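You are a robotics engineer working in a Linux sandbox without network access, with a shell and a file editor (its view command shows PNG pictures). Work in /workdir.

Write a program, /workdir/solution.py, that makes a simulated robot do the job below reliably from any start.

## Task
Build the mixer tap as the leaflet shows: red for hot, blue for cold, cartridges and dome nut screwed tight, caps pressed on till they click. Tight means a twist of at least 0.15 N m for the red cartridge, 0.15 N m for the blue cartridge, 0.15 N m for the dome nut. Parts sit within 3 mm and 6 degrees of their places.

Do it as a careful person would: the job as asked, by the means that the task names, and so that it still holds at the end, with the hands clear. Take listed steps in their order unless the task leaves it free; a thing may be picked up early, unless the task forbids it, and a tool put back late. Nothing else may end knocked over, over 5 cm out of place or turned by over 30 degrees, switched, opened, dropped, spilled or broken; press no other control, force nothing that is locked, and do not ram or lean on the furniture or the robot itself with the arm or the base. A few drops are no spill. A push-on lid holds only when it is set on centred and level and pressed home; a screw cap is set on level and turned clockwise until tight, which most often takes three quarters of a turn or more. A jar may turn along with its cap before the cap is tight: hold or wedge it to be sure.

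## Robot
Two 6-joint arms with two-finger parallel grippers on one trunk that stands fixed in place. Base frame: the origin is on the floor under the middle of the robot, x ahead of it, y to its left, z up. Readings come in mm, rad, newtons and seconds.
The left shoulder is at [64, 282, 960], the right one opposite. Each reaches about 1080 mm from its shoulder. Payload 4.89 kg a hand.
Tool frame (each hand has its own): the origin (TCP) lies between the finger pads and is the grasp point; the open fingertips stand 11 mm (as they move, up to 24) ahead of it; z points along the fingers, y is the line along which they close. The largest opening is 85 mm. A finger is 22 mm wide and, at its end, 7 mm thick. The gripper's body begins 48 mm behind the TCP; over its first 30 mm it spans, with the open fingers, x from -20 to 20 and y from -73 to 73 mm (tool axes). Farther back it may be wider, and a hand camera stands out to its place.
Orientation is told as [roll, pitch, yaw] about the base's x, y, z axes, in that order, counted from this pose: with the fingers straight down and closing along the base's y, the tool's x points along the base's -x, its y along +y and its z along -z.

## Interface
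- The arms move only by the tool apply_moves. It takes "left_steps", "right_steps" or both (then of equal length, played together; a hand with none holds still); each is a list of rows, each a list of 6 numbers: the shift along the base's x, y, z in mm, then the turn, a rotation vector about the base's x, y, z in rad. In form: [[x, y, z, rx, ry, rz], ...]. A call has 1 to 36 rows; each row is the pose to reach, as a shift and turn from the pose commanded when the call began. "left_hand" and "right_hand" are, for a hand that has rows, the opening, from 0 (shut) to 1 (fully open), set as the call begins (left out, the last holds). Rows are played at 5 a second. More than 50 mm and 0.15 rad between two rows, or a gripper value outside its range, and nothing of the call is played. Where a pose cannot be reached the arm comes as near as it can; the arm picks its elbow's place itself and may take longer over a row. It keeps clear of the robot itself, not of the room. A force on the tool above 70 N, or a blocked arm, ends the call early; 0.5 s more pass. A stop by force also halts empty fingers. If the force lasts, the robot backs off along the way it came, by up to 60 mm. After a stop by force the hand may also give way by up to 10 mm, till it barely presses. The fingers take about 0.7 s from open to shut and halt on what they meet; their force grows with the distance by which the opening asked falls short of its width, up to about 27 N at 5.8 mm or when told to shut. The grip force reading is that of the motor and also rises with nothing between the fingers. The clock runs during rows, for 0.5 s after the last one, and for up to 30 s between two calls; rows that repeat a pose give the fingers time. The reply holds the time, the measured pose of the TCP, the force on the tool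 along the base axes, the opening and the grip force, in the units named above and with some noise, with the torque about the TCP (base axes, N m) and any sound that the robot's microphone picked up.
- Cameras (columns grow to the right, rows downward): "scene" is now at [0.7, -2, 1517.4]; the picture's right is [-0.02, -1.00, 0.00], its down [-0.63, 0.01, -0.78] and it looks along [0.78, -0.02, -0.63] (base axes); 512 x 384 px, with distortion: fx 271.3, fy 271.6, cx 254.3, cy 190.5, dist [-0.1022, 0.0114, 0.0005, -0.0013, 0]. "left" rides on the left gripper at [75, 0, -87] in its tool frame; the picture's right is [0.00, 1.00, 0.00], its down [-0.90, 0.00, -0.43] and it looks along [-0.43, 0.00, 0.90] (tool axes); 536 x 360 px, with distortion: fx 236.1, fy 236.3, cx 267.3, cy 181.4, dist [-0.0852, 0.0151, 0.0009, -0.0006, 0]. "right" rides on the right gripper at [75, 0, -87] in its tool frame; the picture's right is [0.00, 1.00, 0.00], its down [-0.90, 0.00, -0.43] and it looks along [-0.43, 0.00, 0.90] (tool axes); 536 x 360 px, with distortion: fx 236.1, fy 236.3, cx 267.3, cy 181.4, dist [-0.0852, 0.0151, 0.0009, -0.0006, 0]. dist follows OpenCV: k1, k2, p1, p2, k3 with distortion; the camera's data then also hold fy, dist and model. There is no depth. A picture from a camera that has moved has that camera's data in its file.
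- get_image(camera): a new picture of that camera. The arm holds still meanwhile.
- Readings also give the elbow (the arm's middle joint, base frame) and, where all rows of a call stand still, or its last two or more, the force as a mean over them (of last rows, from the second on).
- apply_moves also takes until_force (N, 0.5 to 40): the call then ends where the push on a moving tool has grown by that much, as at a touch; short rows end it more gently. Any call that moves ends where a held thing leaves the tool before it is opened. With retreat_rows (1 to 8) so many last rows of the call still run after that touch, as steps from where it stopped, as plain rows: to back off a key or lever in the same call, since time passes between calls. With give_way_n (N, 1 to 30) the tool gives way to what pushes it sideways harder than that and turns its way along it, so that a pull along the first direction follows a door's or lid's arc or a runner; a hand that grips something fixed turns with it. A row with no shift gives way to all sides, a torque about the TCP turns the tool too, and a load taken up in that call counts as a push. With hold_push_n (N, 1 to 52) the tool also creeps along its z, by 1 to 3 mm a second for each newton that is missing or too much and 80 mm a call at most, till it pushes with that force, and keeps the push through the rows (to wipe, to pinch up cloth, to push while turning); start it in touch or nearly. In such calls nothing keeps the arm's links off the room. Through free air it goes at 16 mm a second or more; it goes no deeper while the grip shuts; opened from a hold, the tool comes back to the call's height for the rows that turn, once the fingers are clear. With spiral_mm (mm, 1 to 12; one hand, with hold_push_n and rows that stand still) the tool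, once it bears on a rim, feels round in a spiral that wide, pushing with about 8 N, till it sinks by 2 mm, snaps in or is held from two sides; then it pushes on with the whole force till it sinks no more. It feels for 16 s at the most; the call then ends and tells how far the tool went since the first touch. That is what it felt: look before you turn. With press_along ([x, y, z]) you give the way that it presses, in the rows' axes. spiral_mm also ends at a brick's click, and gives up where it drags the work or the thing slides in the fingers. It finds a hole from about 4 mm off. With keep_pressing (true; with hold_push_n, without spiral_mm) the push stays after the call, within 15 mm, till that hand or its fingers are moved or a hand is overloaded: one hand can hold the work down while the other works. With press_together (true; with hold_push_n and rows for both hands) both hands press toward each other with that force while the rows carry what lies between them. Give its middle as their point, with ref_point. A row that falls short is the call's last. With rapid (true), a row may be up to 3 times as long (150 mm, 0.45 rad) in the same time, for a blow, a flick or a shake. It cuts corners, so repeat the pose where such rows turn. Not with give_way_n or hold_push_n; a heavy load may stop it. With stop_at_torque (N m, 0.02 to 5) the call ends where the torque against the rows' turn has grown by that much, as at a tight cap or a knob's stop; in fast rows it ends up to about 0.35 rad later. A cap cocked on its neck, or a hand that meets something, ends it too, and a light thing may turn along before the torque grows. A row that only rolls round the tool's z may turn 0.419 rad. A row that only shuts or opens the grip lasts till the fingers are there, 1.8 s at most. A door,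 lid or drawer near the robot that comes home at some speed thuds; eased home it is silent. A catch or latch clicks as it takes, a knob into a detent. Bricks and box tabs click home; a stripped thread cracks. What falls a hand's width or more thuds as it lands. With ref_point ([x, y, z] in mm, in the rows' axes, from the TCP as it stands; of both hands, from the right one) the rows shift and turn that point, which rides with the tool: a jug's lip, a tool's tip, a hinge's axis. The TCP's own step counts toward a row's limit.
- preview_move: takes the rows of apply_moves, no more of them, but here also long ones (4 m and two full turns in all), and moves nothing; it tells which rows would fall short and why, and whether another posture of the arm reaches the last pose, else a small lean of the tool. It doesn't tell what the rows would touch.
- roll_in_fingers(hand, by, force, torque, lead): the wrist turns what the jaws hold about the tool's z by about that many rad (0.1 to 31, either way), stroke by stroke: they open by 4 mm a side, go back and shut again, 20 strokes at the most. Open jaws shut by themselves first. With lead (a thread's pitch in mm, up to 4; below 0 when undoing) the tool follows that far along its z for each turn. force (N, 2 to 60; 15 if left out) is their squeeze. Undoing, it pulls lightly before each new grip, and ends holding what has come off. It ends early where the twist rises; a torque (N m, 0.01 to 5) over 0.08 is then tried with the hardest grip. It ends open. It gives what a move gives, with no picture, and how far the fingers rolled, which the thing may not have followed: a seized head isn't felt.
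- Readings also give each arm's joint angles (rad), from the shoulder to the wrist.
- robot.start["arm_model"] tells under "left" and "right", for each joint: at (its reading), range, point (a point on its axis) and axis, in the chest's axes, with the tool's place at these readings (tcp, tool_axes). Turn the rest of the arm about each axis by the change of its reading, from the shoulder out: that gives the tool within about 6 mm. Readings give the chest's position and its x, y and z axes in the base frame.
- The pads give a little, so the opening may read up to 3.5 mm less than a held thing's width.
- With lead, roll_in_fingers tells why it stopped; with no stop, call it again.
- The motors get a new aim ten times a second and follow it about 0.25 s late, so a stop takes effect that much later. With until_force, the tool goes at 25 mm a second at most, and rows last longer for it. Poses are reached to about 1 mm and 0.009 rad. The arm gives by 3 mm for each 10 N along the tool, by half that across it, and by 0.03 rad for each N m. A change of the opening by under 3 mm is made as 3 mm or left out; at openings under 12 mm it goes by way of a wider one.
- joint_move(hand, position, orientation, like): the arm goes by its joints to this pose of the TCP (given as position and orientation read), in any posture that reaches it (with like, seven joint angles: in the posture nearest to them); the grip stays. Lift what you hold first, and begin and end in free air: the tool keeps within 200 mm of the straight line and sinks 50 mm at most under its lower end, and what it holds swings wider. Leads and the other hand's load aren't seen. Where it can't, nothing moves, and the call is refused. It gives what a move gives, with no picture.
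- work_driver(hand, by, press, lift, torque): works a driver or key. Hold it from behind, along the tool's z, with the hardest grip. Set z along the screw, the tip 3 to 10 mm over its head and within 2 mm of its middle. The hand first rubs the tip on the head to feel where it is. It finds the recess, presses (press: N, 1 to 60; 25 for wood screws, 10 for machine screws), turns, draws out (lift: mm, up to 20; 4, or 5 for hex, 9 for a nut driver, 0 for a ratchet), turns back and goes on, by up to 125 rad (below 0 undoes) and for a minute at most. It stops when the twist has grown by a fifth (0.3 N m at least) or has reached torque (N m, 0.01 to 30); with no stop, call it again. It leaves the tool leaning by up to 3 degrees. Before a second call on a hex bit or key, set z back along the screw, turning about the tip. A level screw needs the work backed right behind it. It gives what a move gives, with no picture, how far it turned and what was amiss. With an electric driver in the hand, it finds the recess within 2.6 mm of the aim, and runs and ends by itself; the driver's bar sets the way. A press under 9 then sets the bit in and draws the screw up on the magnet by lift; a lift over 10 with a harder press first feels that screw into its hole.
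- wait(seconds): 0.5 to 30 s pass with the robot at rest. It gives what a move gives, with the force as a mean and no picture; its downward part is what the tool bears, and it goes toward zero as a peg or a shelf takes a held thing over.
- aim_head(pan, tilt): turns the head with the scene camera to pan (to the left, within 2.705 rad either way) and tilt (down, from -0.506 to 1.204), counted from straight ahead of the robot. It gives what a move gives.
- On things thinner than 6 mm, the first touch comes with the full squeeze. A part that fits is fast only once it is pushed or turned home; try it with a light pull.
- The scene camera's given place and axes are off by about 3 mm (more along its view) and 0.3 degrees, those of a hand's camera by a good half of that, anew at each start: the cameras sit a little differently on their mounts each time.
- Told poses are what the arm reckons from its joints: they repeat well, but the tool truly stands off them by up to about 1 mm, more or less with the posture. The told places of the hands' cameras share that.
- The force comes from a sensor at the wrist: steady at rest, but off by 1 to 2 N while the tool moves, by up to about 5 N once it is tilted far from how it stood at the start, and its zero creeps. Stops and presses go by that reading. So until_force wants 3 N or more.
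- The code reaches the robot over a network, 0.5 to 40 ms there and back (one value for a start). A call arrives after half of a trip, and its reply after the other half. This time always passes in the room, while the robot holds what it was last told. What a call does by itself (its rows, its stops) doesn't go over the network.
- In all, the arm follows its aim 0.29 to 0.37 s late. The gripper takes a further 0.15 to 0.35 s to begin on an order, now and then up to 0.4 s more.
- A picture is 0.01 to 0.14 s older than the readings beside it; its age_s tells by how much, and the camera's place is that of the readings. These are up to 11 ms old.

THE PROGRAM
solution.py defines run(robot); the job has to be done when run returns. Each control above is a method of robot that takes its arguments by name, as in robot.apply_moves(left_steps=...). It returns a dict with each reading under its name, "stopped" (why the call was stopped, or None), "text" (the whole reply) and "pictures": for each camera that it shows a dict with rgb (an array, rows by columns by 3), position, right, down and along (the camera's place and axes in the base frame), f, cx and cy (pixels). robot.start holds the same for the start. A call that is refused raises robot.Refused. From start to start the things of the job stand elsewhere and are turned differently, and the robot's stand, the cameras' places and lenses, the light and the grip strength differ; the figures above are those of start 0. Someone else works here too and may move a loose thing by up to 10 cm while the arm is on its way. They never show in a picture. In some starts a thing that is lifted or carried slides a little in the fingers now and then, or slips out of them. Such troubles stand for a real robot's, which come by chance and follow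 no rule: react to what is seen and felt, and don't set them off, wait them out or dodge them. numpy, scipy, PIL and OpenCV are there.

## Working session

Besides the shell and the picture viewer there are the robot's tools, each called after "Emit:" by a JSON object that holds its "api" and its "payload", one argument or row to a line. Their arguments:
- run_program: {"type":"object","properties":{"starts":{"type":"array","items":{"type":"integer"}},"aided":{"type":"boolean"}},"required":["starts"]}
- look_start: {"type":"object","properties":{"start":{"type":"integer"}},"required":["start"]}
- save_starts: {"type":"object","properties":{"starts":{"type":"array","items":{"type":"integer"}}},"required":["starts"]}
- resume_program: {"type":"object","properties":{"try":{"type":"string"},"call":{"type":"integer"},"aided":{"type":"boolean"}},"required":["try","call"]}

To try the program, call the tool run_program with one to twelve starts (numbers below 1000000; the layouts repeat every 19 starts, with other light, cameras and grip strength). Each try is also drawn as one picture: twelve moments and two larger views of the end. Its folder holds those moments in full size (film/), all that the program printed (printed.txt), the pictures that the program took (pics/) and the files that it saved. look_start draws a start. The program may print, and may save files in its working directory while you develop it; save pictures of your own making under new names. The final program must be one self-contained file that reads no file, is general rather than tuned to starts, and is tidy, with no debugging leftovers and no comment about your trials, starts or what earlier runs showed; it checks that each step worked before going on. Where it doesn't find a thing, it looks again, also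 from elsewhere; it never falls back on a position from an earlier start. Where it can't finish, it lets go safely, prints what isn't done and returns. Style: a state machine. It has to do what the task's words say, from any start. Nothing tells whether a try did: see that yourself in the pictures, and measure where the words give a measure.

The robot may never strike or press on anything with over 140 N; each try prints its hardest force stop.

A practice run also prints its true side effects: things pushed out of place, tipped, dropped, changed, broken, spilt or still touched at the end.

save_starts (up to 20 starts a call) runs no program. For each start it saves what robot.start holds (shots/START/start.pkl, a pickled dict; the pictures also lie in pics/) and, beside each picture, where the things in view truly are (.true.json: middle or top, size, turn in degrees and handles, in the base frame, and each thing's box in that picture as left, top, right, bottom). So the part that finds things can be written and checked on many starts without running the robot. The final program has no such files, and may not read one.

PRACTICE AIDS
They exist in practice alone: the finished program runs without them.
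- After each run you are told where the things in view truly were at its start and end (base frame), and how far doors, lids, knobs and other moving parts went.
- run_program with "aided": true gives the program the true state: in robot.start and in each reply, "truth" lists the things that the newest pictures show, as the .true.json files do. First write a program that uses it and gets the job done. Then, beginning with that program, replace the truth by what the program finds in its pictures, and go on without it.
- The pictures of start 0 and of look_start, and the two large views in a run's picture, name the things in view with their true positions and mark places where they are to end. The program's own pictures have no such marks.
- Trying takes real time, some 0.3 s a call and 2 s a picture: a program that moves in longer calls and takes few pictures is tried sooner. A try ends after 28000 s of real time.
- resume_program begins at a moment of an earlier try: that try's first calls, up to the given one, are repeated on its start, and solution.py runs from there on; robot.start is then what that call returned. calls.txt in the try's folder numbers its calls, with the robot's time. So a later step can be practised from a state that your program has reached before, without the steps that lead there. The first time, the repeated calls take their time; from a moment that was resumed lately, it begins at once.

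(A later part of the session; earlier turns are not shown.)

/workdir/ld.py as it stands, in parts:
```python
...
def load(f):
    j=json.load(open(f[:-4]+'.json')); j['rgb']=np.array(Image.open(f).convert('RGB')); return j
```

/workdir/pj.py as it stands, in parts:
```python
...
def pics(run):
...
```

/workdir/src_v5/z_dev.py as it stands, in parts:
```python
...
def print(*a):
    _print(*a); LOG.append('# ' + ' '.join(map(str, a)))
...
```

```bash
cd /workdir && cat src/f_job.py | tail -n +381
```

```text
    def search(self):
        """Looks for a part that stands upright. If that has led nowhere, it may have fallen over."""
        if self.setbacks > 2 and self.unhunted():
            return State.HUNT
        for swing in (0.0,) if self.unhunted() else (0.0, 1.5, -1.5):
            for spot in self.spots():
                self.note_parts(self.look_down(spot, swing))
                if self.candidates():
                    return State.CHOOSE
        return State.HUNT if self.unhunted() else self.setback("it can't be found", State.GIVE_UP)

    def approach(self):
        """Looks at the part from above and again from just over it."""
        arm, kind, self.last_seen = self.arm, self.kind, self.grasp.part.foot
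        self.tried.append(self.last_seen)
        self.fly(self.aloft(self.grasp.pose), opening=kind.opening)
        self.note_parts(arm.look())
        part = next((part for part in self.loose if part.kind is kind and apart(part.foot, self.last_seen) < 15), None)
        if part is None:
            return self.setback("it is not where it was", State.SEARCH)
        grasp = plan_grasp([arm], part, self.body, self.target, self.room(part), self.clear)
        if grasp.arm is None:
            return self.setback("this hand can't take it", State.CHOOSE)
        self.fly(self.aloft(grasp.pose))
        arm.feel(grasp.pose.raised(kind.height + 12 - kind.grip), 5.0, 6)
        seen = Finder(arm.look(), arm.opening).find_again(part, 12)
        self.loose.remove(part)
        if seen is None:
            return self.setback("it is not there on a closer look", State.SEARCH)
        self.loose.append(seen)
        yaw = grasp.pose.yaw + (wrap(seen.yaw - part.yaw, 2 * math.pi / kind.faces) if kind.faces else 0.0)
        pose = holding(seen.foot, grasp.hold, yaw, grasp.pose.tilt)
        self.grasp = grasp._replace(part=seen, pose=pose)
        arm.travel(pose.level_with(arm.position[2] - 3))
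        return State.GRIP

    def grip(self):
        """Goes down round the part, shuts the fingers and lifts it a little."""
        arm, kind, part, pose = self.arm, self.kind, self.grasp.part, self.grasp.pose
        remedy = State.CHECK if self.placed else State.CHOOSE
        if arm.feel(pose, 4.0, 6) and arm.position[2] > pose.at[2] + 2.5:
            self.note_blocks()
            self.rise()
            return self.setback("the fingers met something on the way down", remedy)
        arm.settle()
        arm.set_fingers(kind.squeeze)
        if kind.faces > 2 and 0 < arm.opening - kind.width - 2 < 4:
            # The fingers stand on two corners.
            turn = -math.copysign(math.pi / kind.faces, arm.posture(pose)[1])
            part.yaw, pose = part.yaw + turn, holding(part.foot, self.grasp.hold, pose.yaw + turn, pose.tilt)
            arm.set_fingers(kind.opening)
            arm.travel(pose)
            arm.set_fingers(kind.squeeze)
        if abs(arm.opening + 1 - kind.width) > 3.5:
            arm.set_fingers(kind.opening)
            self.rise()
            return self.setback("the fingers did not get it", remedy)
        self.take((part.foot - arm.position) @ arm.axes * (1, 0, 1))
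        self.turned = part.yaw - arm.pose.yaw
        self.loose = [other for other in self.loose if apart(other.foot, part.foot) > 15]
        on_tap, self.placed = self.placed, False
        if not arm.feel(pose.raised(40 if kind is SPOUT else 12), 4.0, 8):
            return State.CARRY
        self.check_hold()
        if on_tap:
            return State.SEAT
        self.let_go()
        self.tried = [part.foot] * MOST_TRIES
        return self.setback("it can't be lifted", State.SEARCH)

    def carry(self):
        """Takes the part over its place, and sees that the body has stayed where it was."""
        arm = self.arm
        self.rise()
        start, goal = arm.pose, self.aloft(self.placing_pose())
        sweep = np.linspace(arm.unwound(start), arm.unwound(goal)) + self.turned
        if self.kind is SPOUT and np.cos(sweep).max() > 0.5:
            # Its long arm swings round clear of what stands behind the trays.
            front = (start.at + goal.at) / 2 - (60, 0, 0)
            arm.travel(start._replace(at=front), goal._replace(at=front), goal)
        else:
            arm.travel(goal)
        if (self.setbacks or not body_in_place(arm.look(), self.body)) and not self.measure_body(goal):
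            raise Trouble("the body's dots can't be seen")
        return State.LOWER

    def lower(self):
        """Brings the part down, slowly over the mouth of its place, until it meets something."""
        arm, pose = self.arm, self.placing_pose()
        near = pose.raised(self.step.mouth - self.target[2] + 10)
        if apart(arm.aim_at, pose.at) > 0.4 or abs(wrap(arm.pose.yaw - pose.yaw)) > 0.02:
            self.fly(self.aloft(pose))
        arm.snapped = False
        if not (arm.position[2] > near.at[2] + 12 and arm.feel(near, 5.0, 5)) and not arm.feel(pose.raised(-7), 1.5, 5):
            return self.setback("it met nothing at its place", State.CARRY)
        self.check_hold()
        return State.SEAT

    def seat(self):
        """Helps a part in that is held up. One that has slid in the fingers seems to stay a little high."""
        if self.foot[2] > self.target[2] + 1.5:
            self.arm.feel_round()
        leeway = max(min(4 + 2 * self.setbacks, 10), 0.4 * (self.step.mouth - self.target[2]))
        if self.foot[2] > self.target[2] + leeway:
            return self.setback("it did not go in", State.CARRY)
        return State.START_THREAD if self.kind.threaded else State.CLICK if self.kind in CAPS else State.RELEASE

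    def click(self):
        if not self.arm.snapped:
            self.arm.feel(self.arm.pose.raised(-16), 1.0, CAP_PUSH)
        self.fastened = self.arm.snapped
        return State.RELEASE

    def start_thread(self):
        """Gives the part its first turn with the grip that brought it."""
        arm, tilt, foot = self.arm, self.grasp.pose.tilt, at_height(self.target, self.foot[2])
        self.hold = (foot - arm.position) @ arm.axes * (1, 0, 1)
        last = stroke_end(arm, self.kind, foot, self.hold, arm.unwound(arm.pose), tilt, self.around_target(), -1)
        _, turn = self.swing(foot, self.hold, last, tilt, THREAD_LEAD, turn=0.1, stop_at_torque=SNUG_TWIST)
        self.level = max(min(foot[2], self.target[2]) - THREAD_LEAD * turn, self.step.seat)
        self.let_go()
        return State.SCREW

    def screw(self):
        """Turns the part stroke by stroke, quickly until it is snug and then slowly until it is tight."""
        kind = self.kind
        strokes = plan_strokes(self.arms, self.arm, kind, self.target, self.around_target())
        if strokes.arm is None:
            raise Trouble("no hand can turn it")
        arm, tilt, hold = strokes.arm, strokes.tilt, nominal_hold(kind, strokes.tilt)
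        around = apart(arm.position + arm.axes @ hold, self.target) < 5 and arm.position[2] < self.clear + 20
        if not around or abs(tilt - arm.pose.tilt) > 0.02:
            self.rise()
            self.use(arm)
            yaw = (strokes.first + strokes.last) / 2
            self.measure_body(holding(self.target, hold, yaw, tilt))
            entry = holding(at_height(self.target, self.level), hold, yaw, tilt)
            self.fly(self.aloft(entry), opening=kind.opening)
            if arm.feel(entry, 4.0, 6):
                raise Trouble("the fingers met something on the way down")
        to_go, stops = (self.level - self.step.seat) / THREAD_LEAD + 4 * math.pi, 0
        for _ in range(MOST_STROKES):
            foot = at_height(self.target, self.level)
            first = min(strokes.first, strokes.last + 3.0) if stops else strokes.first
            first -= (first - self.yaw - math.pi / 2) % (math.pi / 3) if kind.faces else 0.0
            self.swing(foot, hold, first, tilt, 0.0)
            arm.settle()
            arm.set_fingers(0)
            if not -3 < arm.opening - kind.width < (4.5 if kind.faces else 2.5):
                arm.set_fingers(kind.opening)
                self.placed = False
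                return self.setback("it does not stand in its thread", State.HUNT)
            last = max(strokes.last, first - 1.0) if stops else strokes.last
            pace, twist = (0.03, TIGHT_TWIST) if stops else (0.1, SNUG_TWIST)
            stopped, turn = self.swing(foot, hold, last, tilt, THREAD_LEAD, turn=pace, stop_at_torque=twist)
            loaded = arm.twist_about(foot)
            arm.set_fingers(kind.opening)
            self.level, self.yaw = max(self.level - THREAD_LEAD * turn, self.step.seat), arm.pose.yaw - math.pi / 2
            to_go, stops = to_go - turn, stops + 1 if stopped else 0
            self.fastened = stops > 2 or (stops == 2 and abs(loaded - arm.twist_about(foot)) > 0.19)
            if self.fastened or to_go < 0:
                break
        self.rise()
        return State.CHECK

    def release(self):
        self.let_go()
        self.rise()
        return State.CHECK

    def check(self):
        """Feels for the part's top. A cap that has not clicked is pressed home with the same move."""
        step, kind, (opening, top) = self.step, self.kind, self.kind.gauge
        self.measure_body(self.arm.pose._replace(at=self.target))
        seat = self.body.point(step.place, step.seat)
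        pose = touching_pose(self.arm, seat + top * UP, opening, ANY_YAW, self.around_target())
        excess = self.touch(pose, opening, 1.4 * CAP_PUSH if kind in CAPS and not self.fastened else 4)
        self.level = step.mouth if kind is SEAL else step.seat + excess
        if excess < -HEIGHT_TOLERANCE or (kind is SEAL and not Finder(self.arm.look(), opening).sees_seal(seat)):
            self.placed = self.fastened = False
            return self.setback("it is not on the tap", State.HUNT)
        if kind.threaded and excess < kind.short - 2 and not (self.fastened and excess < HEIGHT_TOLERANCE):
            return self.setback("it is not tight yet", State.SCREW)
        if excess > HEIGHT_TOLERANCE:
            return self.setback(f"it stands {excess:.0f} mm too high", State.RETAKE)
        return State.ALIGN if kind in (SPOUT, NUT) else State.SQUARE if kind is HANDLE else State.ADVANCE

    def retake(self):
        """Comes over a part that has not gone down on the tap, to set it on anew."""
        part, self.fastened = Part(self.kind, at_height(self.target, self.level), self.yaw), False
        grasp = plan_grasp([self.arm], part, self.body, self.target, self.beside_target(), self.clear)
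        if grasp.arm is None:
            raise Trouble("the hand can't take it off again")
        self.grasp = grasp
        self.fly(self.aloft(grasp.pose), opening=self.kind.opening)
        return State.GRIP

    def square(self):
        """Sees that a handle stands square to the body, and else has it set on anew."""
        eye = at_height(self.target, self.clear + 40 - CAMERA_AT[2])
        cost, pose = best_pose(self.arm, 0, eye, CAMERA_AT, ANY_YAW, 0.0, self.room(), 0.0)
        if cost == math.inf or self.setbacks > MOST_SETBACKS / 2:
            return State.ADVANCE
        self.fly(pose, opening=0)
        self.yaw = Finder(self.arm.look(), 0).handle_yaw(self.target)
        error = wrap(self.yaw - self.body.yaw, 2 * math.pi / HANDLE.faces)
        if abs(error) < 1.5 * HEADING_TOLERANCE:
            return State.ADVANCE
        return self.setback(f"it stood {math.degrees(error):.0f} degrees askew", State.RETAKE)

    def align(self):
        """Sees that the spout points out over the plate's front, and else leads it there between the fingers."""
        hub, yaw = self.spout_heading()
        error = wrap(yaw - self.body.front)
        if abs(error) < HEADING_TOLERANCE:
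            return State.ADVANCE
        arm, opening, turn = self.arm, 2 * TUBE_RADIUS + 16, -np.clip(error, -0.5, 0.5)
        spot = hub + 55 * (heading(yaw) + TUBE_SLOPE * UP) - TUBE_RADIUS * UP
        pose = touching_pose(arm, spot, opening, (yaw, yaw + math.pi), self.beside_target())
        self.fly(self.aloft(pose), opening=opening)
        if not arm.feel(pose, 4.0, 6):
            arm.feel(holding(hub, (hub - pose.at) @ pose.axes, pose.yaw + turn, pose.tilt), 2.0, 8)
            arm.set_fingers(2 * TUBE_RADIUS)
            arm.set_fingers(opening)
        self.rise()
        return self.setback(f"the spout pointed {math.degrees(error):.0f} degrees off", State.ALIGN)

    def advance(self):
        if self.step is LEAFLET[-1]:
            for arm in self.arms:
                arm.park()
            print("The tap is built.")
            return State.END
        self.done += 1
        self.begin_step()
        return State.CHOOSE

    def dropped(self):
        """A part that has left the fingers may have gone onto the tap or back onto its stand, or lie anywhere near."""
        self.let_go()
        over_stand = self.kind.stand and apart(self.last_seen, self.grasp.part.foot) < 10
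        return State.CHECK if self.placed else State.SEARCH if over_stand else State.HUNT

    def hunt(self):
        """Looks over the next spot from three sides for the part in any attitude: in the open, and on other things."""
        kind, spot = self.kind, next(iter(self.unhunted()), None)
        if spot is None:
            return State.SEARCH
        self.hunted.append(spot)
        self.loose = [part for part in self.loose if not self.tries(part.foot)]
        views, room = [self.look_down(spot, swing) for swing in (-2.0, 0.01, 2.0)], self.room()
        leads = Hunter(kind, views, room, room.columns).matches(spot)[:3] + Hunter(kind, views, room).matches(spot)[:2]
        self.leads = [lead.middle for lead in leads]
        return State.INSPECT

    def inspect(self):
        """Follows up the next lead. A part that stands free in a tray is taken as usual; any other is fetched."""
        self.leads = [lead for lead in self.leads
                      if self.tries(lead) < 2 * MOST_TRIES and all(math.dist(lead, old) > 8 for old in self.mistaken)]
        if not self.leads:
            return State.HUNT
        kind, shape, lead, room = self.kind, SHAPES[self.kind], self.leads.pop(0), self.room()
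        views = self.look_round(lead)
        self.fallen = Hunter(kind, views, room).fit(lead) if views else Fallen(0.0, lead, UP)
        score, middle, axis = self.fallen
        if score < shape.least:
            self.mistaken.append(lead)
            return State.INSPECT
        self.last_seen = foot = at_height(middle, TRAY_FLOOR)
        upright = (abs(axis[2]) if kind in (SEAL, RING) else axis[2]) > 0.94
        in_tray = room.ground(foot[None], kind.width / 2)[0] == TRAY_FLOOR
        if upright and in_tray and abs(middle[2] - shape.middle - TRAY_FLOOR) < 3 and not self.tries(foot):
            self.loose.append(Part(kind, foot, score=score))
            return State.CHOOSE
        return self.setback("it does not stand free in a tray", State.FETCH)

    def fetch(self):
        """Takes a fallen part between the fingers."""
        self.grasp = plan_righting(self.arms, self.kind, self.fallen, self.room())
        self.tried.append(self.last_seen)
        if self.grasp.arm is None:
            self.blocks = []
            return self.setback("no hand can take it as it lies", State.INSPECT)
        arm, pose, kind = self.grasp.arm, self.grasp.pose, self.grasp.part.kind
        self.use(arm)
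        self.fly(self.aloft(pose), opening=kind.opening)
        if (arm.feel(pose.raised(12), 5.0, 5) or arm.feel(pose, 1.5, 4)) and arm.position[2] > pose.at[2] + 3.5:
            self.note_blocks()
        else:
            arm.set_fingers(kind.squeeze)
            if -5 < arm.opening - kind.width < 6:
                self.take(self.grasp.hold)
                return State.STAND_UP
            arm.set_fingers(kind.opening)
        self.hunted = []
        return self.setback("the fingers did not get it as it lies", State.HUNT)

    def stand_up(self):
        """Lifts the fallen part, turns it upright and sets it down in a tray."""
        arm, pose, height = self.arm, self.grasp.placing, self.clear + 36 + self.kind.height
        if arm.feel(arm.pose.raised(20), 4.0, 10):
            self.let_go()
            self.mistaken.append(self.fallen.middle)
            return self.setback("it can't be lifted", State.HUNT)
        start, goal = arm.pose.level_with(height), pose.level_with(height)
        arm.travel(start, stride=20)
        arm.travel(start._replace(tilt=0.0), goal._replace(tilt=0.0), goal)
        if not arm.feel(pose.raised(15), 5.0, 5):
            arm.feel(pose, 1.5, 4)
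        self.leads = [self.foot]
        self.let_go()
        return State.INSPECT

    def recover(self):
        self.free_hand()
        return State.LOCATE

    def give_up(self):
        print("Not done:", ", ".join(step.kind.name for step in LEAFLET[self.done:]))
        self.free_hand()
        for arm in self.arms:
            arm.park()
        return State.END


def run(robot):
    Job(robot).run()
```

```bash
cd /workdir && cat src/d_plan.py src/e_tumbled.py
```

```text
# ---------------------------------------------------------------- choosing poses


TILTS = np.radians([0] + [sign * size for size in (5, 10, 14, 18, 22, 26, 30, 35) for sign in (1, -1)])
ANY_YAW = np.radians(np.arange(-180, 180, 10))
LEAST_GAP = 3.0
# The slants and distances from which the hand's camera takes a close look, best first.
LOOKOUTS = ((0.7, 175), (0.7, 220), (0.5, 190), (0.25, 200), (0.5, 260), (0.25, 270), (0.0, 250))

# A way to take a part, whose foot then lies at hold in the tool's axes, and the pose that sets it down.
Grasp = namedtuple("Grasp", "cost arm part hold pose placing for_tap", defaults=(None,) * 6)
Strokes = namedtuple("Strokes", "cost arm tilt first last")


def grip_yaws(kind, yaw):
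    if not kind.faces:
        return ANY_YAW
    across_flats = 0.0 if kind is HANDLE else math.pi / 2
    return yaw + across_flats + 2 * math.pi * np.arange(kind.faces) / kind.faces


def pose_cost(arm, pose, points, room, rise):
    """How awkward it is to come down to a pose from rise above it; infinite where that can't be done."""
    if not arm.reaches(pose, pose.raised(rise)):
        return math.inf
    points = pose.carries(points)
    gap = room.gap(points)
    if gap < LEAST_GAP or not room.admits(points):
        return math.inf
    return 0.6 * max(0.0, 12.0 - gap) + 0.7 * abs(arm.posture(pose)[1])


def best_pose(arm, opening, foot, hold, yaws, tilt, room, rise):
    """The cost and the pose of the handiest of some ways to hold a part at foot."""
    points = hand_points(opening)
    poses = [holding(foot, hold, yaw, tilt) for yaw in yaws]
    return min(((pose_cost(arm, pose, points, room, rise), pose) for pose in poses), key=lambda pair: pair[0])


def touching_pose(arm, spot, opening, yaws, room):
    """The most upright pose that brings the fingertips to a spot."""
    rise = max(120 - spot[2], 20)
    for tilt in TILTS:
        cost, pose = best_pose(arm, opening + 16, spot + UP, tip_edge(opening, tilt), yaws, tilt, room, rise)
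        if cost < math.inf:
            return pose.raised(-1)
    raise Trouble(f"the {arm.side} hand can't reach there")


def placing_yaws(kind, body, turned):
    """The tool's yaws at which a part, held turned by so much from the tool, sits the right way round."""
    if kind is SPOUT:
        return [body.front - turned]
    return grip_yaws(kind, body.yaw - turned) if kind is HANDLE else ANY_YAW


def plan_grasp(arms, part, body, target, room, clear):
    """The best way to take a part so that the same grip can bring it to target."""
    kind, best = part.kind, Grasp(math.inf, None, part)
    around = room.only(lambda column: apart(column, target) > 5)
    yaws = grip_yaws(kind, part.yaw)
    for tilt in TILTS:
        hold = nominal_hold(kind, tilt, part.foot[2] - room.ground(part.foot[None])[0])
        for arm in arms:
            for choice in (yaws[:, None] if kind is SPOUT else [yaws]):
                cost = 30 * abs(tilt)
                if cost < best.cost:
                    taking, pose = best_pose(arm, kind.opening, part.foot, hold, choice, tilt, room, 80.0)
                    turned = part.yaw - pose.yaw
                    bringing, placing = best_pose(arm, kind.opening, target, hold, placing_yaws(kind, body, turned),
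                                                  tilt, around, clear - target[2])
                    if cost + taking + bringing < best.cost:
                        best = Grasp(cost + taking + bringing, arm, part, hold, pose, placing, True)
    return best


def stroke_end(arm, kind, foot, hold, yaw, tilt, room, way):
    """How far round, one way or the other, the hand can swing about a part from a yaw."""
    points = hand_points(kind.opening)
    while True:
        pose = holding(foot, hold, yaw + 0.05 * way, tilt)
        if pose_cost(arm, pose, points, room, 10.0) == math.inf:
            return yaw
        yaw = pose.yaw


def plan_strokes(arms, holder, kind, foot, room):
    """The arm, tilt and range of yaws with which a part is screwed home in few strokes."""
    best = Strokes(math.inf, None, 0.0, 0.0, 0.0)
    for tilt in TILTS[TILTS >= 0]:
        hold = nominal_hold(kind, tilt)
        for arm in arms:
            cost, pose = best_pose(arm, kind.opening, foot, hold, ANY_YAW, tilt, room, 25.0)
            if cost < math.inf:
                first, last = (stroke_end(arm, kind, foot, hold, arm.unwound(pose), tilt, room, way) for way in (1, -1))
                if first - last > math.pi / 3:
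                    cost = kind.short / THREAD_LEAD / (first - last - 0.5) + 40 * tilt + 4 * (arm is not holder)
                    best = min(best, Strokes(cost, arm, tilt, first, last), key=lambda strokes: strokes.cost)
    return best


def sees_dots(pose, body, riding, room):
    """Whether neither the hand, its load nor the tap would hide the plate's dots from the hand's camera."""
    rims = np.array([dot + 15 * heading(a) for dot in body.dots() for a in np.arange(0, 6.2, 0.5)])
    eye = pose.at + pose.axes @ CAMERA_AT
    rays = (rims - eye) @ pose.axes @ CAMERA_AXES
    slopes = rays[:, :2] / rays[:, 2:]
    if np.abs(slopes[:, 0]).max() > 0.95 or slopes[:, 1].min() < -0.68 or slopes[:, 1].max() > 0.3:
        return False
    near = (riding - CAMERA_AT) @ CAMERA_AXES
    near = near[near[:, 2] > 20]
    if np.linalg.norm(slopes[:, None] - near[:, :2] / near[:, 2:], axis=-1).min() < 0.08:
        return False
    line = (rims + np.linspace(0, 0.6, 25)[:, None, None] * (eye - rims)).reshape(-1, 3)
    return room.gap(line) > 0


def dot_lookouts(arm, near, body, riding, room, swings):
    """Poses from which the hand's camera sees both dots, those most like near first. None lies far behind the tap."""
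    ticks = np.arange(-160, 161, 20)
    shifts = sorted(((dx, dy, swing) for dx in ticks for dy in ticks for swing in swings),
                    key=lambda shift: math.hypot(*shift[:2]) + 120 * abs(shift[2]))
    for dx, dy, swing in shifts:
        pose = Pose(near.at + (dx, dy, 0), near.yaw + swing, near.tilt)
        farthest = max(pose.at[0], (pose.at + pose.axes @ CAMERA_AT)[0])
        if (farthest < body.x + 120 and arm.reaches(pose) and sees_dots(pose, body, riding, room)
                and room.admits(pose.carries(riding) + (25, 0, 0))):
            yield pose


def overhead(arm, point, height, swing=0.0):
    """A pose from which the hand's camera has a clear look down on a point."""
    yaw = arm.posture(Pose(at_height(point, height), 0.0, 0.0))[2] - 0.16 * arm.sign + swing
    return Pose(at_height(point, height) + (0 if swing else 30) * heading(yaw), yaw, 0.0)


def close_lookouts(arm, point, room):
    """Poses all round a point from which the hand's camera sees it, as near and slanting as there is room for."""
    bearing, points = arm.posture(Pose(point, 0.0, 0.0))[2], hand_points(0)
    taller = room.only(lambda column: column[3] > point[2] and apart(column, point) > column[2])
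    for side in bearing + np.linspace(-2.5, 2.5, 6):
        for (slant, distance), yaw in product(LOOKOUTS, (side, side - 0.3, side + 0.3)):
            sight = distance * (math.cos(slant) * UP - math.sin(slant) * heading(yaw))
            pose = holding(point + sight, CAMERA_AT, yaw, slant - 0.25)
            if (room.gap(pose.carries(points)) > 15 and pose_cost(arm, pose, points, room, 170 - pose.at[2]) < math.inf
                    and taller.gap(point + np.linspace(0.15, 1, 40)[:, None] * sight) > 6):
                yield pose
                break

# ---------------------------------------------------------------- finding a part that has fallen


def is_bright(rgb, ground):
    return is_grey(rgb, ground) & (lift(rgb, ground) > 0.1)


class Shape(namedtuple("Shape", "contour paint painted waist least flutes", defaults=(0,))):
    """A part as a turned shape.

    Its contour of (radius, height) runs from the hole in its foot to that in its top. Painted and waist are the
    heights between which it has its paint and can be gripped; least is the least score of a match. Flutes run
    along its widest stretch.
    """

    @property
    def middle(self):
        return np.mean(self.painted)

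    def radius(self, height):
        radii, heights = np.array(self.contour)[1:-1].T
        return np.interp(height, heights, radii)

    def underside(self, axes):
        """How far it reaches down from its middle, for each of some ways that its axis points."""
        radii, heights = np.array(self.contour).T
        return (np.hypot(axes[:, :1], axes[:, 1:2]) * radii - axes[:, 2:] * (heights - self.middle)).max(1)

    def depth(self, axes):
        """How far its surface lies straight under its middle."""
        x, y, z = axes.T
        return 1 / np.maximum(np.hypot(x, y) / self.radius(self.middle), abs(z) / self.middle)


CARTRIDGE_CONTOUR = ((0, 0), (10, 0), (10, 10.5), (14, 10.5), (14, 19), (10.6, 19), (10.6, 28),
                     (4, 28), (4, 65), (0, 65))
CAP_CONTOUR = ((4.7, 0), (9.5, 0), (9.6, 11.2), (0, 13))
SHAPES = {
    SEAL: Shape(((4.3, 0), (9.4, 0.7), (9.4, 7.3), (4.3, 8)), is_black, (0, 8), (2, 6), 0.3),
    RED_CARTRIDGE: Shape(CARTRIDGE_CONTOUR, is_red, (19.5, 28), (11, 18), 0.28),
    BLUE_CARTRIDGE: Shape(CARTRIDGE_CONTOUR, is_blue, (19.5, 28), (11, 18), 0.28),
    COVER: Shape(((16.5, 0), (22, 0), (19.8, 26.5), (5.2, 28)), is_bright, (0, 28), (2, 16), 0.24),
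    HANDLE: Shape(((6, 0), (18, 0), (23.3, 10.7), (21, 20.7), (4.7, 22.2)), is_cream, (0, 22), (9, 13), 0.3),
    RED_CAP: Shape(CAP_CONTOUR, is_red, (0, 13), (1, 10), 0.33),
    BLUE_CAP: Shape(CAP_CONTOUR, is_blue, (0, 13), (1, 10), 0.33),
    RING: Shape(((10.6, 0), (17.8, 0), (17.8, 5), (10.6, 5)), is_white, (0, 5), (1, 4), 0.4),
    NUT: Shape(((5, 0), (16.3, 0), (16.3, 14), (12.8, 17.7), (0, 22)), is_bright, (0, 22), (2, 12), 0.21, flutes=12),
}
SLANTS = np.radians(np.arange(0, 181, 3))

# A part in any attitude; its axis points from its foot to its top.
Fallen = namedtuple("Fallen", "score middle axis")


def unit(vectors):
    return vectors / (np.linalg.norm(vectors, axis=-1, keepdims=True) + 1e-9)


def evenly(items, weights, count):
    """So many of some items, picked at even steps of their summed weights."""
    sums = np.cumsum(weights)
    return items[np.searchsorted(sums, (np.arange(count) + 0.5) / count * sums[-1])]


def aspect(shape, slant):
    """What a shape shows to an eye that is slanted from its axis towards x.

    Gives dashes along its edges and spots of its paint, both from its middle, and the edges' whole length.
    """
    eye, corners = np.array([math.sin(slant), 0.0, math.cos(slant)]), np.array(shape.contour, float)
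    runs = [np.linspace(a, b, math.ceil(math.dist(a, b)), endpoint=False) for a, b in zip(corners, corners[1:])]
    contour = np.vstack([*runs, corners[-1]])
    spokes = np.array([heading(a) for a in np.linspace(0, 2 * math.pi, 73)])
    net = contour[:, None, :1] * spokes + contour[:, None, 1:] * UP
    knots, upward = net[:-1, :-1], net[1:, :-1]
    facing = np.cross(net[:-1, 1:] - upward, net[1:, 1:] - knots) @ eye
    front, creased = np.pad(facing > 0, ((1, 1), (0, 0))), (contour[:, None] == corners).all(-1).any(-1)
    fluted = (contour[1:, :1] == corners[:, 0].max()) & (np.arange(72) * shape.flutes % 72 < shape.flutes)
    dashes = np.vstack([np.stack([net[:, :-1], net[:, 1:]], -2)[creased[:, None] & (front[1:] | front[:-1])],
                        np.stack([knots, upward], -2)[(facing > 0) != (np.roll(facing > 0, 1, axis=1) & ~fluted)]])

    def in_sight(points):
        x, y, z = np.moveaxis(points[..., None, :] + np.arange(2, 60, 2)[:, None] * eye, -1, 0)
        return (np.hypot(x, y) > np.interp(z, corners[1:-1, 1], corners[1:-1, 0], 0, 0) - 0.8).all(-1)

    lengths = np.linalg.norm(np.cross(dashes[:, 1] - dashes[:, 0], eye), axis=-1) * in_sight(dashes.mean(1))
    areas = facing.clip(0) * ((abs(knots[..., 2] - shape.middle) <= np.ptp(shape.painted) / 2) * in_sight(knots) + 1e-9)
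    spots = evenly(knots.reshape(-1, 3), areas.ravel(), 20)
    return evenly(dashes, lengths, 72) - shape.middle * UP, spots - shape.middle * UP, lengths.sum()


class Hunter:
    """Finds one kind of part, in any attitude, in several pictures of one spot. It leaves out some known columns."""

    def __init__(self, kind, views, room, known=()):
        self.shape, self.room = SHAPES[kind], room
        self.radius = self.shape.radius(self.shape.middle)
        self.dashes, self.spots, self.lengths = map(np.array, zip(*(aspect(self.shape, slant) for slant in SLANTS)))
        self.finders = [Finder(view, 0, [(x, y, radius + 1.5, top) for x, y, radius, top in known]) for view in views]
        self.paints = [self.paint_map(finder) for finder in self.finders]
        self.random = np.random.default_rng(0)

    def blurred(self, picture, view, radii):
        return cv2.GaussianBlur(picture, (0, 0), radii * self.radius * view.picture["f"] / view.eye[2])

    def paint_map(self, finder):
        """Where a picture has the part's colour, unless all around has it too."""
        rgb = finder.view.rgb
        ground = np.float32(cv2.medianBlur(np.uint8(rgb.clip(0, 255)), 75))
        paint = self.shape.paint(rgb, ground) * finder.slopes[1::ZOOM, 1::ZOOM, 3]
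        return paint - self.blurred(paint, finder.view, 2.0)

    def score(self, middles, axes):
        """How well the part matches in each of some poses, less a penalty for sinking in or for hovering."""
        scores = []
        for finder, paint in zip(self.finders, self.paints):
            sight = unit(finder.view.eye - middles)
            side = unit(np.cross(axes, sight))
            frames = np.stack([np.cross(side, axes), side, axes], 1)
            slants = np.round(np.arccos((sight * axes).sum(1).clip(-1, 1)) / SLANTS[1]).astype(int)
            ends = finder.view.project(middles[:, None] + self.dashes[slants].reshape(len(axes), -1, 3) @ frames)
            agreement = finder.agreement((ends[:, ::2] + ends[:, 1::2]) / 2, ends[:, ::2] - ends[:, 1::2], 0.25)
            painted = sampled(paint, finder.view.project(middles[:, None] + self.spots[slants] @ frames), 0.0)
            weight = self.lengths[slants] / self.lengths.mean()
            scores.append(0.08 + (agreement - 0.08) * weight + 0.25 * painted.mean(1))
        sunk = self.room.skyline(middles) + self.shape.depth(axes) - 2 - middles[:, 2]
        hovering = middles[:, 2] - self.shape.underside(axes) - self.room.ground(middles, self.radius) - 2
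        penalty = 0.1 * sunk.clip(0) + 0.01 * hovering.clip(0, 6) + ~self.room.holds(middles, 0.6 * self.radius)
        return np.sum(scores, axis=0) / max(len(scores), 3) + 0.005 * axes[:, 2] - penalty

    def anneal(self, middles, axes, spread):
        """The best pose that is bred from some, by ever smaller random steps."""
        scores = self.score(middles, axes)
        while spread > 0.15:
            best = np.argsort(-scores)[:math.ceil(8 * spread)]
            parents = self.random.choice(best, 400)
            steps = self.random.normal(size=(2, 400, 3)) * self.random.uniform(0, spread, (2, 400, 1))
            bred = middles[parents] + steps[0], unit(axes[parents] + steps[1] / 10)
            middles, axes = np.vstack([middles[best], bred[0]]), np.vstack([axes[best], bred[1]])
            scores, spread = np.r_[scores[best], self.score(*bred)], 0.8 * spread
        return Fallen(scores.max(), middles[scores.argmax()], axes[scores.argmax()])

    def guesses(self, site, axes):
        """Poses near a point; half of them rest on the ground."""
        middles = site + self.random.normal(size=axes.shape) * 0.3 * self.radius
        middles[:, 2] = np.where(np.arange(len(axes)) % 2, self.room.ground(middles) + self.shape.underside(axes),
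                                 np.maximum(middles[:, 2], self.room.skyline(middles) + self.shape.depth(axes)))
        return middles, axes

    def fit(self, site):
        """The best match near a point: of a part that lies anyhow, the other way round, on its foot or on its top."""
        match = self.anneal(*self.guesses(site, unit(self.random.normal(size=(3000, 3)))), 4.0)
        others = [self.anneal(*self.guesses(near, np.tile(axis, (800, 1))), 1.5)
                  for near, axis in ((match.middle, -match.axis), (site, UP), (site, -UP))]
        return max(match, *others, key=lambda fallen: fallen.score)

    def sites(self, centre):
        """The points around centre at which the part could rest and all pictures show much of its paint."""
        grid, heights, shares = level_grid(at_height(centre, 0), 170, 3.0), np.arange(4, 130, 4)[:, None, None], []
        for finder, paint in zip(self.finders, self.paints):
            blurred = self.blurred(paint, finder.view, 0.6)
            shares.append([sampled(blurred, finder.view.project(grid + height * UP), 0.0) for height in heights])
        skyline = self.room.skyline(grid)
        lowest = skyline + min(self.radius, self.shape.middle) - 3
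        highest = ndimage.maximum_filter(skyline, int(self.radius / 2)) + 1.4 * self.radius + 8
        resting = (heights > lowest) & (heights < highest) & self.room.holds(grid, 0.7 * self.radius)
        sites = []
        for layer, row, column in peaks((np.mean(shares, axis=0) + np.min(shares, axis=0)) * resting, 3, 0.1, 300):
            site = at_height(grid[row, column], heights.flat[layer])
            if all(math.dist(site, other) > self.radius for other in sites):
                sites.append(site)
        return sites[:10]

    def matches(self, centre):
        """The matches around centre that are worth a closer look, best first."""
        found = [fallen for fallen in map(self.fit, self.sites(centre)) if fallen.score > 0.85 * self.shape.least]
        return sorted(found, key=lambda fallen: -fallen.score)

# ---------------------------------------------------------------- standing a part up again


STEEPEST_TILT = math.radians(-60)
PAD_SPOTS = [(across, depth) for across in range(-9, 10, 3) for depth in range(0, 13, 2)]
# Ways to come round a fallen part: the slack, by how much the fingertips may come to rest on something, and the cost.
SQUEEZES = ((16, 0.0, 0), (9, 0.0, 5), (7, 2.5, 15))

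# A grip on a fallen part: its middle lies at hold. With the tilt end it can be let go at this height over the ground.
Righting = namedtuple("Righting", "cost width pose hold end height")


def rightings(kind, fallen):
    """The grips across a fallen part's axis, each with the tilt that stands it up best, and those that only move it."""
    shape, period = SHAPES[kind], math.pi if kind in (SEAL, RING) else 2 * math.pi
    totter = 0.6 * math.atan2(shape.contour[1][0], shape.middle)
    for yaw in ANY_YAW:
        skew = abs(fallen.axis @ heading(yaw + math.pi / 2))
        lean = math.atan2(fallen.axis @ heading(yaw), fallen.axis[2])
        for tilt in TILTS:
            if skew < 0.2:
                ends = np.arange(STEEPEST_TILT, TILTS.max(), 0.05)
                left = abs(wrap(lean + tilt - ends, period))
                costs = np.minimum(10 * (left / totter) ** 2, 20 + 20 * left) + 3 * ends ** 2 + 20 * skew
                cost, end, width, waist = costs.min(), ends[costs.argmin()], kind.width, shape.waist
            elif skew > 0.97 and kind.height < 30:
                cost, end, width, waist = 90, 0.0, kind.height, (shape.middle,) * 2
            else:
                break
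            axis, down = fallen.axis @ Pose(None, yaw, tilt).axes, -Pose(None, 0.0, end).axes[2]
            line = (np.linspace(*waist, 9) - shape.middle)[:, None] * axis
            height = shape.underside((Pose(None, 0.0, end).axes @ axis)[None])[0]
            for across, depth in PAD_SPOTS:
                hold = np.array([across, 0.0, tip_length(width) - depth]) - line[4]
                x, _, z = (hold + line).T
                inside = np.minimum(FINGER_HALF_WIDTH - abs(x), tip_length(width) - z)
                fall = max(0.0, 0.5 - height + (tip_edge(width, end) - hold) @ down)
                if inside[4] >= 2 and fall < 6:
                    yield Righting(cost + 5 * tilt ** 2 + fall - 1.5 * inside.clip(-2, 5).mean(), width,
                                   holding(fallen.middle, hold, yaw, tilt), hold, end, height + fall)


def setting_pose(arm, kind, righting, room):
    """The pose that sets a fallen part down on a clear spot in a tray; None where there is none.

    A hand that leans far points away from the robot, so that its wrist hangs out over the worktop's edge.
    """
    spots = [(tray.at + along * heading(tray.yaw) + across * heading(tray.yaw + math.pi / 2), TRAY_DEPTH / 2 - across)
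             for tray in room.trays for along in range(-90, 91, 15) for across in range(65, -16, -16)]
    spots = [(spot, min(room.gap(spot[None]) - kind.width / 2, edge / 2, 30)) for spot, edge in spots]
    yaws = ANY_YAW[np.cos(ANY_YAW) < -0.8] if righting.end < TILTS.min() else ANY_YAW[::3]
    for spot, gap in sorted(spots, key=lambda pair: apart(pair[0], righting.pose.at) / 30 - pair[1]):
        if gap > 10:
            middle = spot + righting.height * UP
            cost, pose = best_pose(arm, kind.opening, middle, righting.hold, yaws, righting.end, room, 170.0)
            if cost < math.inf:
                return pose
    return None


def plan_righting(arms, kind, fallen, room):
    """How to take a fallen part and set it down upright, or as nearly so as one turn of the wrist allows."""
    ways = sorted(((righting.cost + cost, righting, slack, rest) for righting in rightings(kind, fallen)
                   for slack, rest, cost in SQUEEZES), key=lambda way: way[0])
    roomier = room._replace(back=room.back + LEAFLET_DOUBT)
    options = ((cost + pose_cost(arm, righting.pose, closing_points(righting.width, slack) - rest * UP,
                                 roomier if rest else room, 100.0), arm, righting, slack)
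               for cost, righting, slack, rest in ways for arm in arms)
    options = islice((option for option in options if option[0] < math.inf), 150)
    for cost, arm, righting, slack in sorted(options, key=lambda option: option[0])[::5]:
        placing = setting_pose(arm, kind, righting, room)
        if placing is not None:
            part = Part(replace(kind, width=righting.width, slack=slack), fallen.middle)
            return Grasp(cost, arm, part, righting.hold, righting.pose, placing, False)
    return Grasp(math.inf)
```

```bash
cd /workdir && grep -n "^19[2-5] " -A0 runs/031_start72*/printed.txt | cut -c1-900; ls runs/031_start72*; sed -n 190,197p runs/031_start72*/calls.txt | cut -c1-900; cat src/z_dev.py; cat hook_err.py
```

```text
calls.txt
film
film.png
log.txt
pics
pics.json
printed.txt
solution.py
state_101.pkl
state_38.pkl
state_46.pkl
state_49.pkl
state_76.pkl
sum.json
190 373.2 s apply_moves
191 375.3 s apply_moves
192 377.4 s apply_moves
193 382.0 s apply_moves
194 384.9 s apply_moves
195 385.8 s apply_moves

# ================= dev
import json, pickle, time
KINDS = {k.name: k for k in (SEAL, RED_CARTRIDGE, BLUE_CARTRIDGE, COVER, HANDLE, RED_CAP, BLUE_CAP, RING, SPOUT, NUT)}
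LOG = []; PICS = {}; CUR = {}; SUM = {'seat': [], 'gauge': [], 'w': [], 'spiral': [], 'other': []}
class Spy:
    def __init__(s, robot):
        s.r = robot; s.start = robot.start; s.Refused = robot.Refused; s.n = CALL0; s.last = {}
    def get_image(s, camera):
        r = s.r.get_image(camera=camera); s.n += 1; s.truth = r.get('truth')
        job = CUR['job']; arm = job.arm
        PICS[len(PICS)] = dict(camera=camera, truth=r.get('truth'), mount=arm.mount.tolist(), gains=arm.gains.tolist(), trays=[[*t.at, t.yaw] for t in job.trays], worktop=arm.worktop, state=CUR.get('state'),
            done=job.done, at=arm.position.tolist(), axes=arm.axes.tolist(), w=arm.opening, hold=None if job.hold is None else list(job.hold), turned=job.turned,
            body=None if job.body is None else list(job.body), loose=[(p.kind.name, list(p.foot), p.yaw, float(p.score)) for p in job.loose])
        msg = ''
        if r.get('truth'):
            c = [t for t in r['truth'] if t['name'] == job.kind.name]
            if c:
                t = min(c, key=lambda t: apart(t['centre'], arm.position))
                rel = (np.array(t['centre']) - arm.position - arm.worktop * UP) @ arm.axes
                msg = f"{t['name']} {t['centre']} yaw {t.get('yaw')} tilt {t.get('tilt')} rel {rel.round(1)}"
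        LOG.append(f"{s.n} pic #{len(PICS) - 1} {msg}")
        return r
    def __getattr__(s, name):
        def call(**kw):
            r = getattr(s.r, name)(**kw); s.n += 1
            h = 'left' if 'left_steps' in kw else 'right'
            rows = kw.get(h + '_steps', [[]])
            opts = {k: (round(float(v), 2) if isinstance(v, float) else v) for k, v in kw.items() if not k.endswith('_steps') and k != 'press_along'}
            extra = [l[:150] for l in r['text'].split('\n') if not l.startswith(('stopped', 'left_', 'right_', 't:', 'chest', 'head', 'left joints', 'right joints'))]
            LOG.append(f"{s.n} t{r['t']} {h[0]} {len(rows)}r {np.round(rows[-1], 1).tolist()} {opts or ''} > {r[h + '_position']} {r[h + '_orientation']} F{r[h + '_ft_force']} T{r[h + '_wrist_torque']} w{r[h + '_grip_width']} {(r['stopped'] or '')[:90]} {extra or ''}")
            if 'spiral_mm' in kw: SUM['spiral'].append(CUR['job'].done)
            return r
        return call
_print = print
def print(*a):
    _print(*a); LOG.append('# ' + ' '.join(map(str, a)))
def _wrap_state(name):
    f = getattr(Job, name)
    def g(self):
        CUR['state'] = name
        LOG.append(f"== {name} {self.done} {self.kind.name}")
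        if name in ('choose', 'search'): pickle.dump(dict(n=self.robot.n, body=tuple(self.body), done=self.done, stands=self.stands, trays=[tuple(t) for t in self.trays], last_seen=self.last_seen, loose=[(p.kind.name, p.foot, p.yaw, p.score) for p in self.loose], arms=[(a.mount, a.worktop, a.gains) for a in self.arms]), open(f'state_{self.robot.n}.pkl', 'wb'))
        if name == 'seat': SUM['seat'].append(round(float(self.foot[2] - self.target[2]), 1)); LOG.append(f"   {(self.foot - self.target).round(1)}")
        r = f(self)
        if name == 'survey': LOG.append(f"   {[(a.mount.round(1).tolist(), round(a.worktop, 2)) for a in self.arms]} {np.round(self.body, 2)}"); SUM['other'].append(len(self.loose))
        if name in ('survey', 'search'): LOG.append('   ' + str([(p.kind.name[:8], p.foot.round().tolist(), round(float(p.score), 2)) for p in self.loose]))
        if name == 'grip': SUM['w'].append(self.arm.opening)
        if name == 'approach' and r is State.GRIP: LOG.append(f"   {self.arm.side} yaw {self.grasp.pose.yaw:.2f} tilt {math.degrees(self.grasp.pose.tilt):.0f} foot {self.grasp.part.foot.round(1)} {self.grasp.part.score:.2f}")
        return r
    setattr(Job, name, g)
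for _s in State:
    if _s is not State.END: _wrap_state(_s.name.lower())
_touch, _head = Job.touch, Job.spout_heading
def touch(self, *a):
    e = _touch(self, *a); SUM['gauge'].append(round(float(e), 1)); LOG.append(f"   gauge {e:.1f}"); return e
def head(self):
    r = _head(self); SUM['other'].append(round(math.degrees(wrap(r[1] - self.body.front)), 1)); return r
Job.touch, Job.spout_heading = touch, head
def run(robot):
    job = CUR['job'] = Job(Spy(robot))
    job.done = FIRST
    try:
        hook(job)
        job.run()
    finally:
        open('log.txt', 'w').write('\n'.join(LOG)); json.dump(PICS, open('pics.json', 'w')); json.dump(SUM, open('sum.json', 'w'))
def hook(job): pass
def hook(job):
    import random
    rnd = random.Random(int(abs(job.robot.start['left_position'][0] * 1000)))
    grip, seen = Job.grip, set()
    def g(self):
        r = grip(self)
        if r is State.CARRY and self.done not in seen:
            seen.add(self.done)
            if self.kind.threaded: self.hold = self.hold + (rnd.choice((-6.5, 6.5)), 0, 0)
            if self.kind is HANDLE: d = rnd.choice((-1, 1)) * rnd.uniform(8, 15); _print('  twist', round(d)); self.turned += math.radians(d)
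        return r
    Job.grip = g
```

```bash
cd /workdir && python lg.py 031_start70 "square" 3 8; cat lg.py
```

```text
431 t966.4 l 22r [0,0,-20.2,0,0,0] {until_force: 4} > [860.3,41.7,986.1] [0.006,-0.086,-0.347] F[1.2,-1.0,1.2] w14.7 STOP14 FORCEked; the  
432 t967.7 l 3r [0,0,31.1,0,0,0]  > [860.2,42.5,1016.9] [-0.002,-0.089,-0.347] F[0.9,-1.3,-0.3] w14.7  
   gauge 0.5
== square 6 tap handle
433 t971.6 l 16r [4.7,76.7,4.3,0,0.1,1.7] {left_hand: 0.0} > [864.7,118.8,1020.8] [0,0.002,1.4] F[1.1,-1.3,0.2] w0.0  
434 pic #82 
# Step 7,tap handle: it stood 14 degrees askew
== retake 6 tap handle
435 t976.1 l 17r [-14.9,-72.3,-3.8,0,-0.1,-2.0] {left_hand: 0.73} > [850.6,46.3,1018.0] [0,-0.084,-0.599] F[1.2,-0.7,0.1] w62.1  
== grip 6 tap handle
436 t979.6 l 14r [-0.2,0.1,-51.5,0,0,0] {until_force: 6} > [850.5,46.4,966.6] [0,-0.084,-0.597] F[0.7,-1.1,0.5] w62.1  
437 t981.5 l 1r [0,0,0,0,0,0] {left_hand: 0.0} > [850.1,45.9,966.6] [-0.004,-0.086,-0.592] F[0.8,-3.7,1.9] w46.0  
import sys,re
# lg.py run pattern before after [nth]
run,pat,b,a=sys.argv[1],sys.argv[2],int(sys.argv[3]),int(sys.argv[4]); nth=int(sys.argv[5]) if sys.argv[5:] else 0
L=open(f'/workdir/runs/{run}/log.txt').read().split('\n')
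i=[k for k,l in enumerate(L) if re.search(pat,l)][nth]
for l in L[max(0,i-b):i+a+1]:
    l=re.sub(r'-?0\.0(?=[,\]])','0',l); l=re.sub(r' T\[.*?\]','',l); l=l.replace("'",'').replace('the force on the tool changed by as much as was as','FORCE').replace(', ',',')
    l=re.sub(r'stopped in row (\d+) \(\w+ hand\):',r'STOP\1',l); l=re.sub(r'; the commanded.*?(?=\[|$)','',l)
    print(l[:190])
```

```bash
cd /workdir && grep -n "^19[2-5] " runs/031_start72/log.txt | cut -c1-900; python lg.py 031_start70 "== square 7" 3 12; python - <<'E'
import json
P=json.load(open('/workdir/runs/031_start72/pics.json'))
k=sorted(P,key=int)[-1]; print(P[k]['worktop'],P[k]['body'])
E
```

```text
251:192 t377.4 l 7r [0.0, 0.0, 116.8, 0.0, -0.0, -0.0]  > [808.7, -73.8, 1078.0] [0.0, -0.611, -1.751] F[-0.4, 1.5, -1.6] T[-0.26, -0.05, 0.05] w26.9  
252:193 t382.0 l 22r [-139.3, -195.4, -0.0, 1.3, -1.1, -0.8]  > [669.8, -269.3, 1078.2] [-0.007, 0.894, -2.798] F[-0.7, 0.5, -0.4] T[-0.11, -0.08, -0.07] w26.9  ['left hand out of reach, approached as far as the arm can: row 20 (row 20: the arm would meet the other arm; short by 0.0 mm and 0.105 rad)']
253:194 t384.9 l 35r [0.0, 0.1, -166.9, 0.0, -0.0, -0.0] {'until_force': 5} > [669.8, -268.9, 1028.6] [0.002, 0.819, -2.793] F[-1.3, 0.1, -0.3] T[-0.08, -0.12, -0.03] w26.9  ['left hand out of reach, approached as far as the arm can: row 11 (row 11: the arm would meet the other arm; short by 3.0 mm and 0.0 rad)']
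254:195 t385.8 l 3r [0.0, 0.0, -8.3, 0.0, -0.0, 0.0] {'until_force': 5} > [669.9, -268.9, 1028.6] [0.002, 0.819, -2.791] F[-1.2, -0.1, -0.2] T[-0.07, -0.11, -0.03] w26.9  ['left hand out of reach, approached as far as the arm can: row 1 (row 1: the arm would meet the other arm; short by 5.0 mm and 0.0 rad)']
491 t1091.6 l 22r [0,0,-20.2,0,0,0] {until_force: 4} > [845.2,-105.7,987.5] [-0.002,-0.314,-0.527] F[1.3,-2.2,1.8] w15.2 STOP14 FORCEked; the  
492 t1092.9 l 3r [0,0,29.7,0,0,0]  > [845.3,-106.0,1016.6] [-0.002,-0.314,-0.525] F[1.1,-1.8,0.3] w15.2  
   gauge 0.5
== square 7 tap handle
== advance 7 tap handle
== choose 8 red handle cap
493 t1097.1 l 17r [-395.3,526.0,104.1,0.1,0.3,0.5]  > [449.7,419.7,1121.1] [0.002,-0.002,-0.002] F[1.2,-1.5,0] w15.2  
== sight 8 red handle cap
494 t1101.0 r 16r [399.4,464.5,-103.5,0,-0.2,-0.1]  > [849.3,44.9,1016.6] [0.003,-0.241,-0.052] F[-0.3,-0.5,1.0] w61.6  
495 pic #94 
== approach 8 red handle cap
496 t1104.0 r 11r [-127.7,-410.1,0,0,0,-0.1] {right_hand: 0.41} > [721.7,-365.9,1016.3] [-0.003,-0.241,-0.171] F[0.3,0.1,0.7] w34.7  
497 pic #95 
498 t1106.8 r 2r [0.3,0.6,0.1,0,0.1,0]  > [721.4,-364.4,1016.4] [-0.005,-0.176,-0.171] F[0.4,-0.2,0.8] w34.7  
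499 t1111.9 r 22r [0.1,-0.1,-102.5,0,0,0] {until_force: 6} > [722.1,-364.8,914.5] [0.004,-0.174,-0.173] F[0.3,0,1.4] w34.7  
500 pic #96 
860.5604487197168 [732.49133298685, -76.60877813285492, 3.0603432544942146]
```

```bash
cd /workdir && grep -h -o "out of reach.*" runs/*/log.txt | sed -E 's/[0-9]+(\.[0-9]+)?/N/g' | sort | uniq -c | sort -rn | head; grep -l "out of reach" runs/*/log.txt | tr '\n' ' '; echo; grep -h "spiral_mm" runs/*/log.txt | sed -E 's/.* w[0-9.]+ //; s/[0-9]+(\.[0-9]+)?/N/g' | sort | uniq -c | sort -rn | cut -c1-330 | head -20
```

```text
      3 out of reach, approached as far as the arm can: row N (row N: the arm would meet the other arm; short by N mm and N rad)']
runs/031_start72/log.txt 
     36 stopped in row N (right hand): it sank and bears again, or is held from two sides; the com ['the right tool went since the first touch: [-N, -N, -N]']
     25 stopped in row N (right hand): it sank and bears again, or is held from two sides; the com ['the right tool went since the first touch: [-N, -N, N]']
     17 stopped in row N (right hand): it sank and bears again, or is held from two sides; the com ['the right tool went since the first touch: [N, N, -N]']
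     14 stopped in row N (right hand): it sank and bears again, or is held from two sides; the com ['the right tool went since the first touch: [N, -N, -N]']
     11 stopped in row N (right hand): it sank and bears again, or is held from two sides; the com ['the right tool went since the first touch: [-N, N, -N]']
     11 stopped in row N (left hand): it sank and bears again, or is held from two sides; the comm ['the left tool went since the first touch: [-N, N, -N]']
      6 stopped in row N (right hand): it sank and bears again, or is held from two sides; the commanded pose is now t ['the right tool went since the first touch: [N, N, N]']
      6 stopped in row N (right hand): it sank and bears again, or is held from two sides; the com ['the right tool went since the first touch: [N, N, N]']
      6  ['the right tool went since the first touch: [N, N, -N]']
      6  ['the right tool went since the first touch: [N, -N, -N]']
      5 stopped in row N (right hand): it sank and bears again, or is held from two sides; the commanded pose is now t ['the right tool went since the first touch: [-N, -N, -N]']
      5 stopped in row N (right hand): it sank and bears again, or is held from two sides; the com ['the right tool went since the first touch: [-N, N, N]']
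      5 stopped in row N (left hand): it sank and bears again, or is held from two sides; the comm ['the left tool went since the first touch: [N, -N, N]']
      5 stopped in row N (left hand): it sank and bears again, or is held from two sides; the comm ['the left tool went since the first touch: [-N, -N, -N]']
      5  ['the right tool went since the first touch: [-N, N, -N]']
      5  ['the left tool went since the first touch: [-N, N, -N]']
      4 stopped in row N (right hand): it sank and bears again, or is held from two sides; the commanded pose is now t ['the right tool went since the first touch: [N, N, -N]']
      4 stopped in row N (right hand): it sank and bears again, or is held from two sides; the commanded pose is now t ['the right tool went since the first touch: [-N, -N, N]']
      4 stopped in row N (left hand): it sank and bears again, or is held from two sides; the comm ['the left tool went since the first touch: [N, N, -N]']
      2 stopped in row N (right hand): it sank and bears again, or is held from two sides; the com ['the right tool went since the first touch: [N, -N, N]']
```

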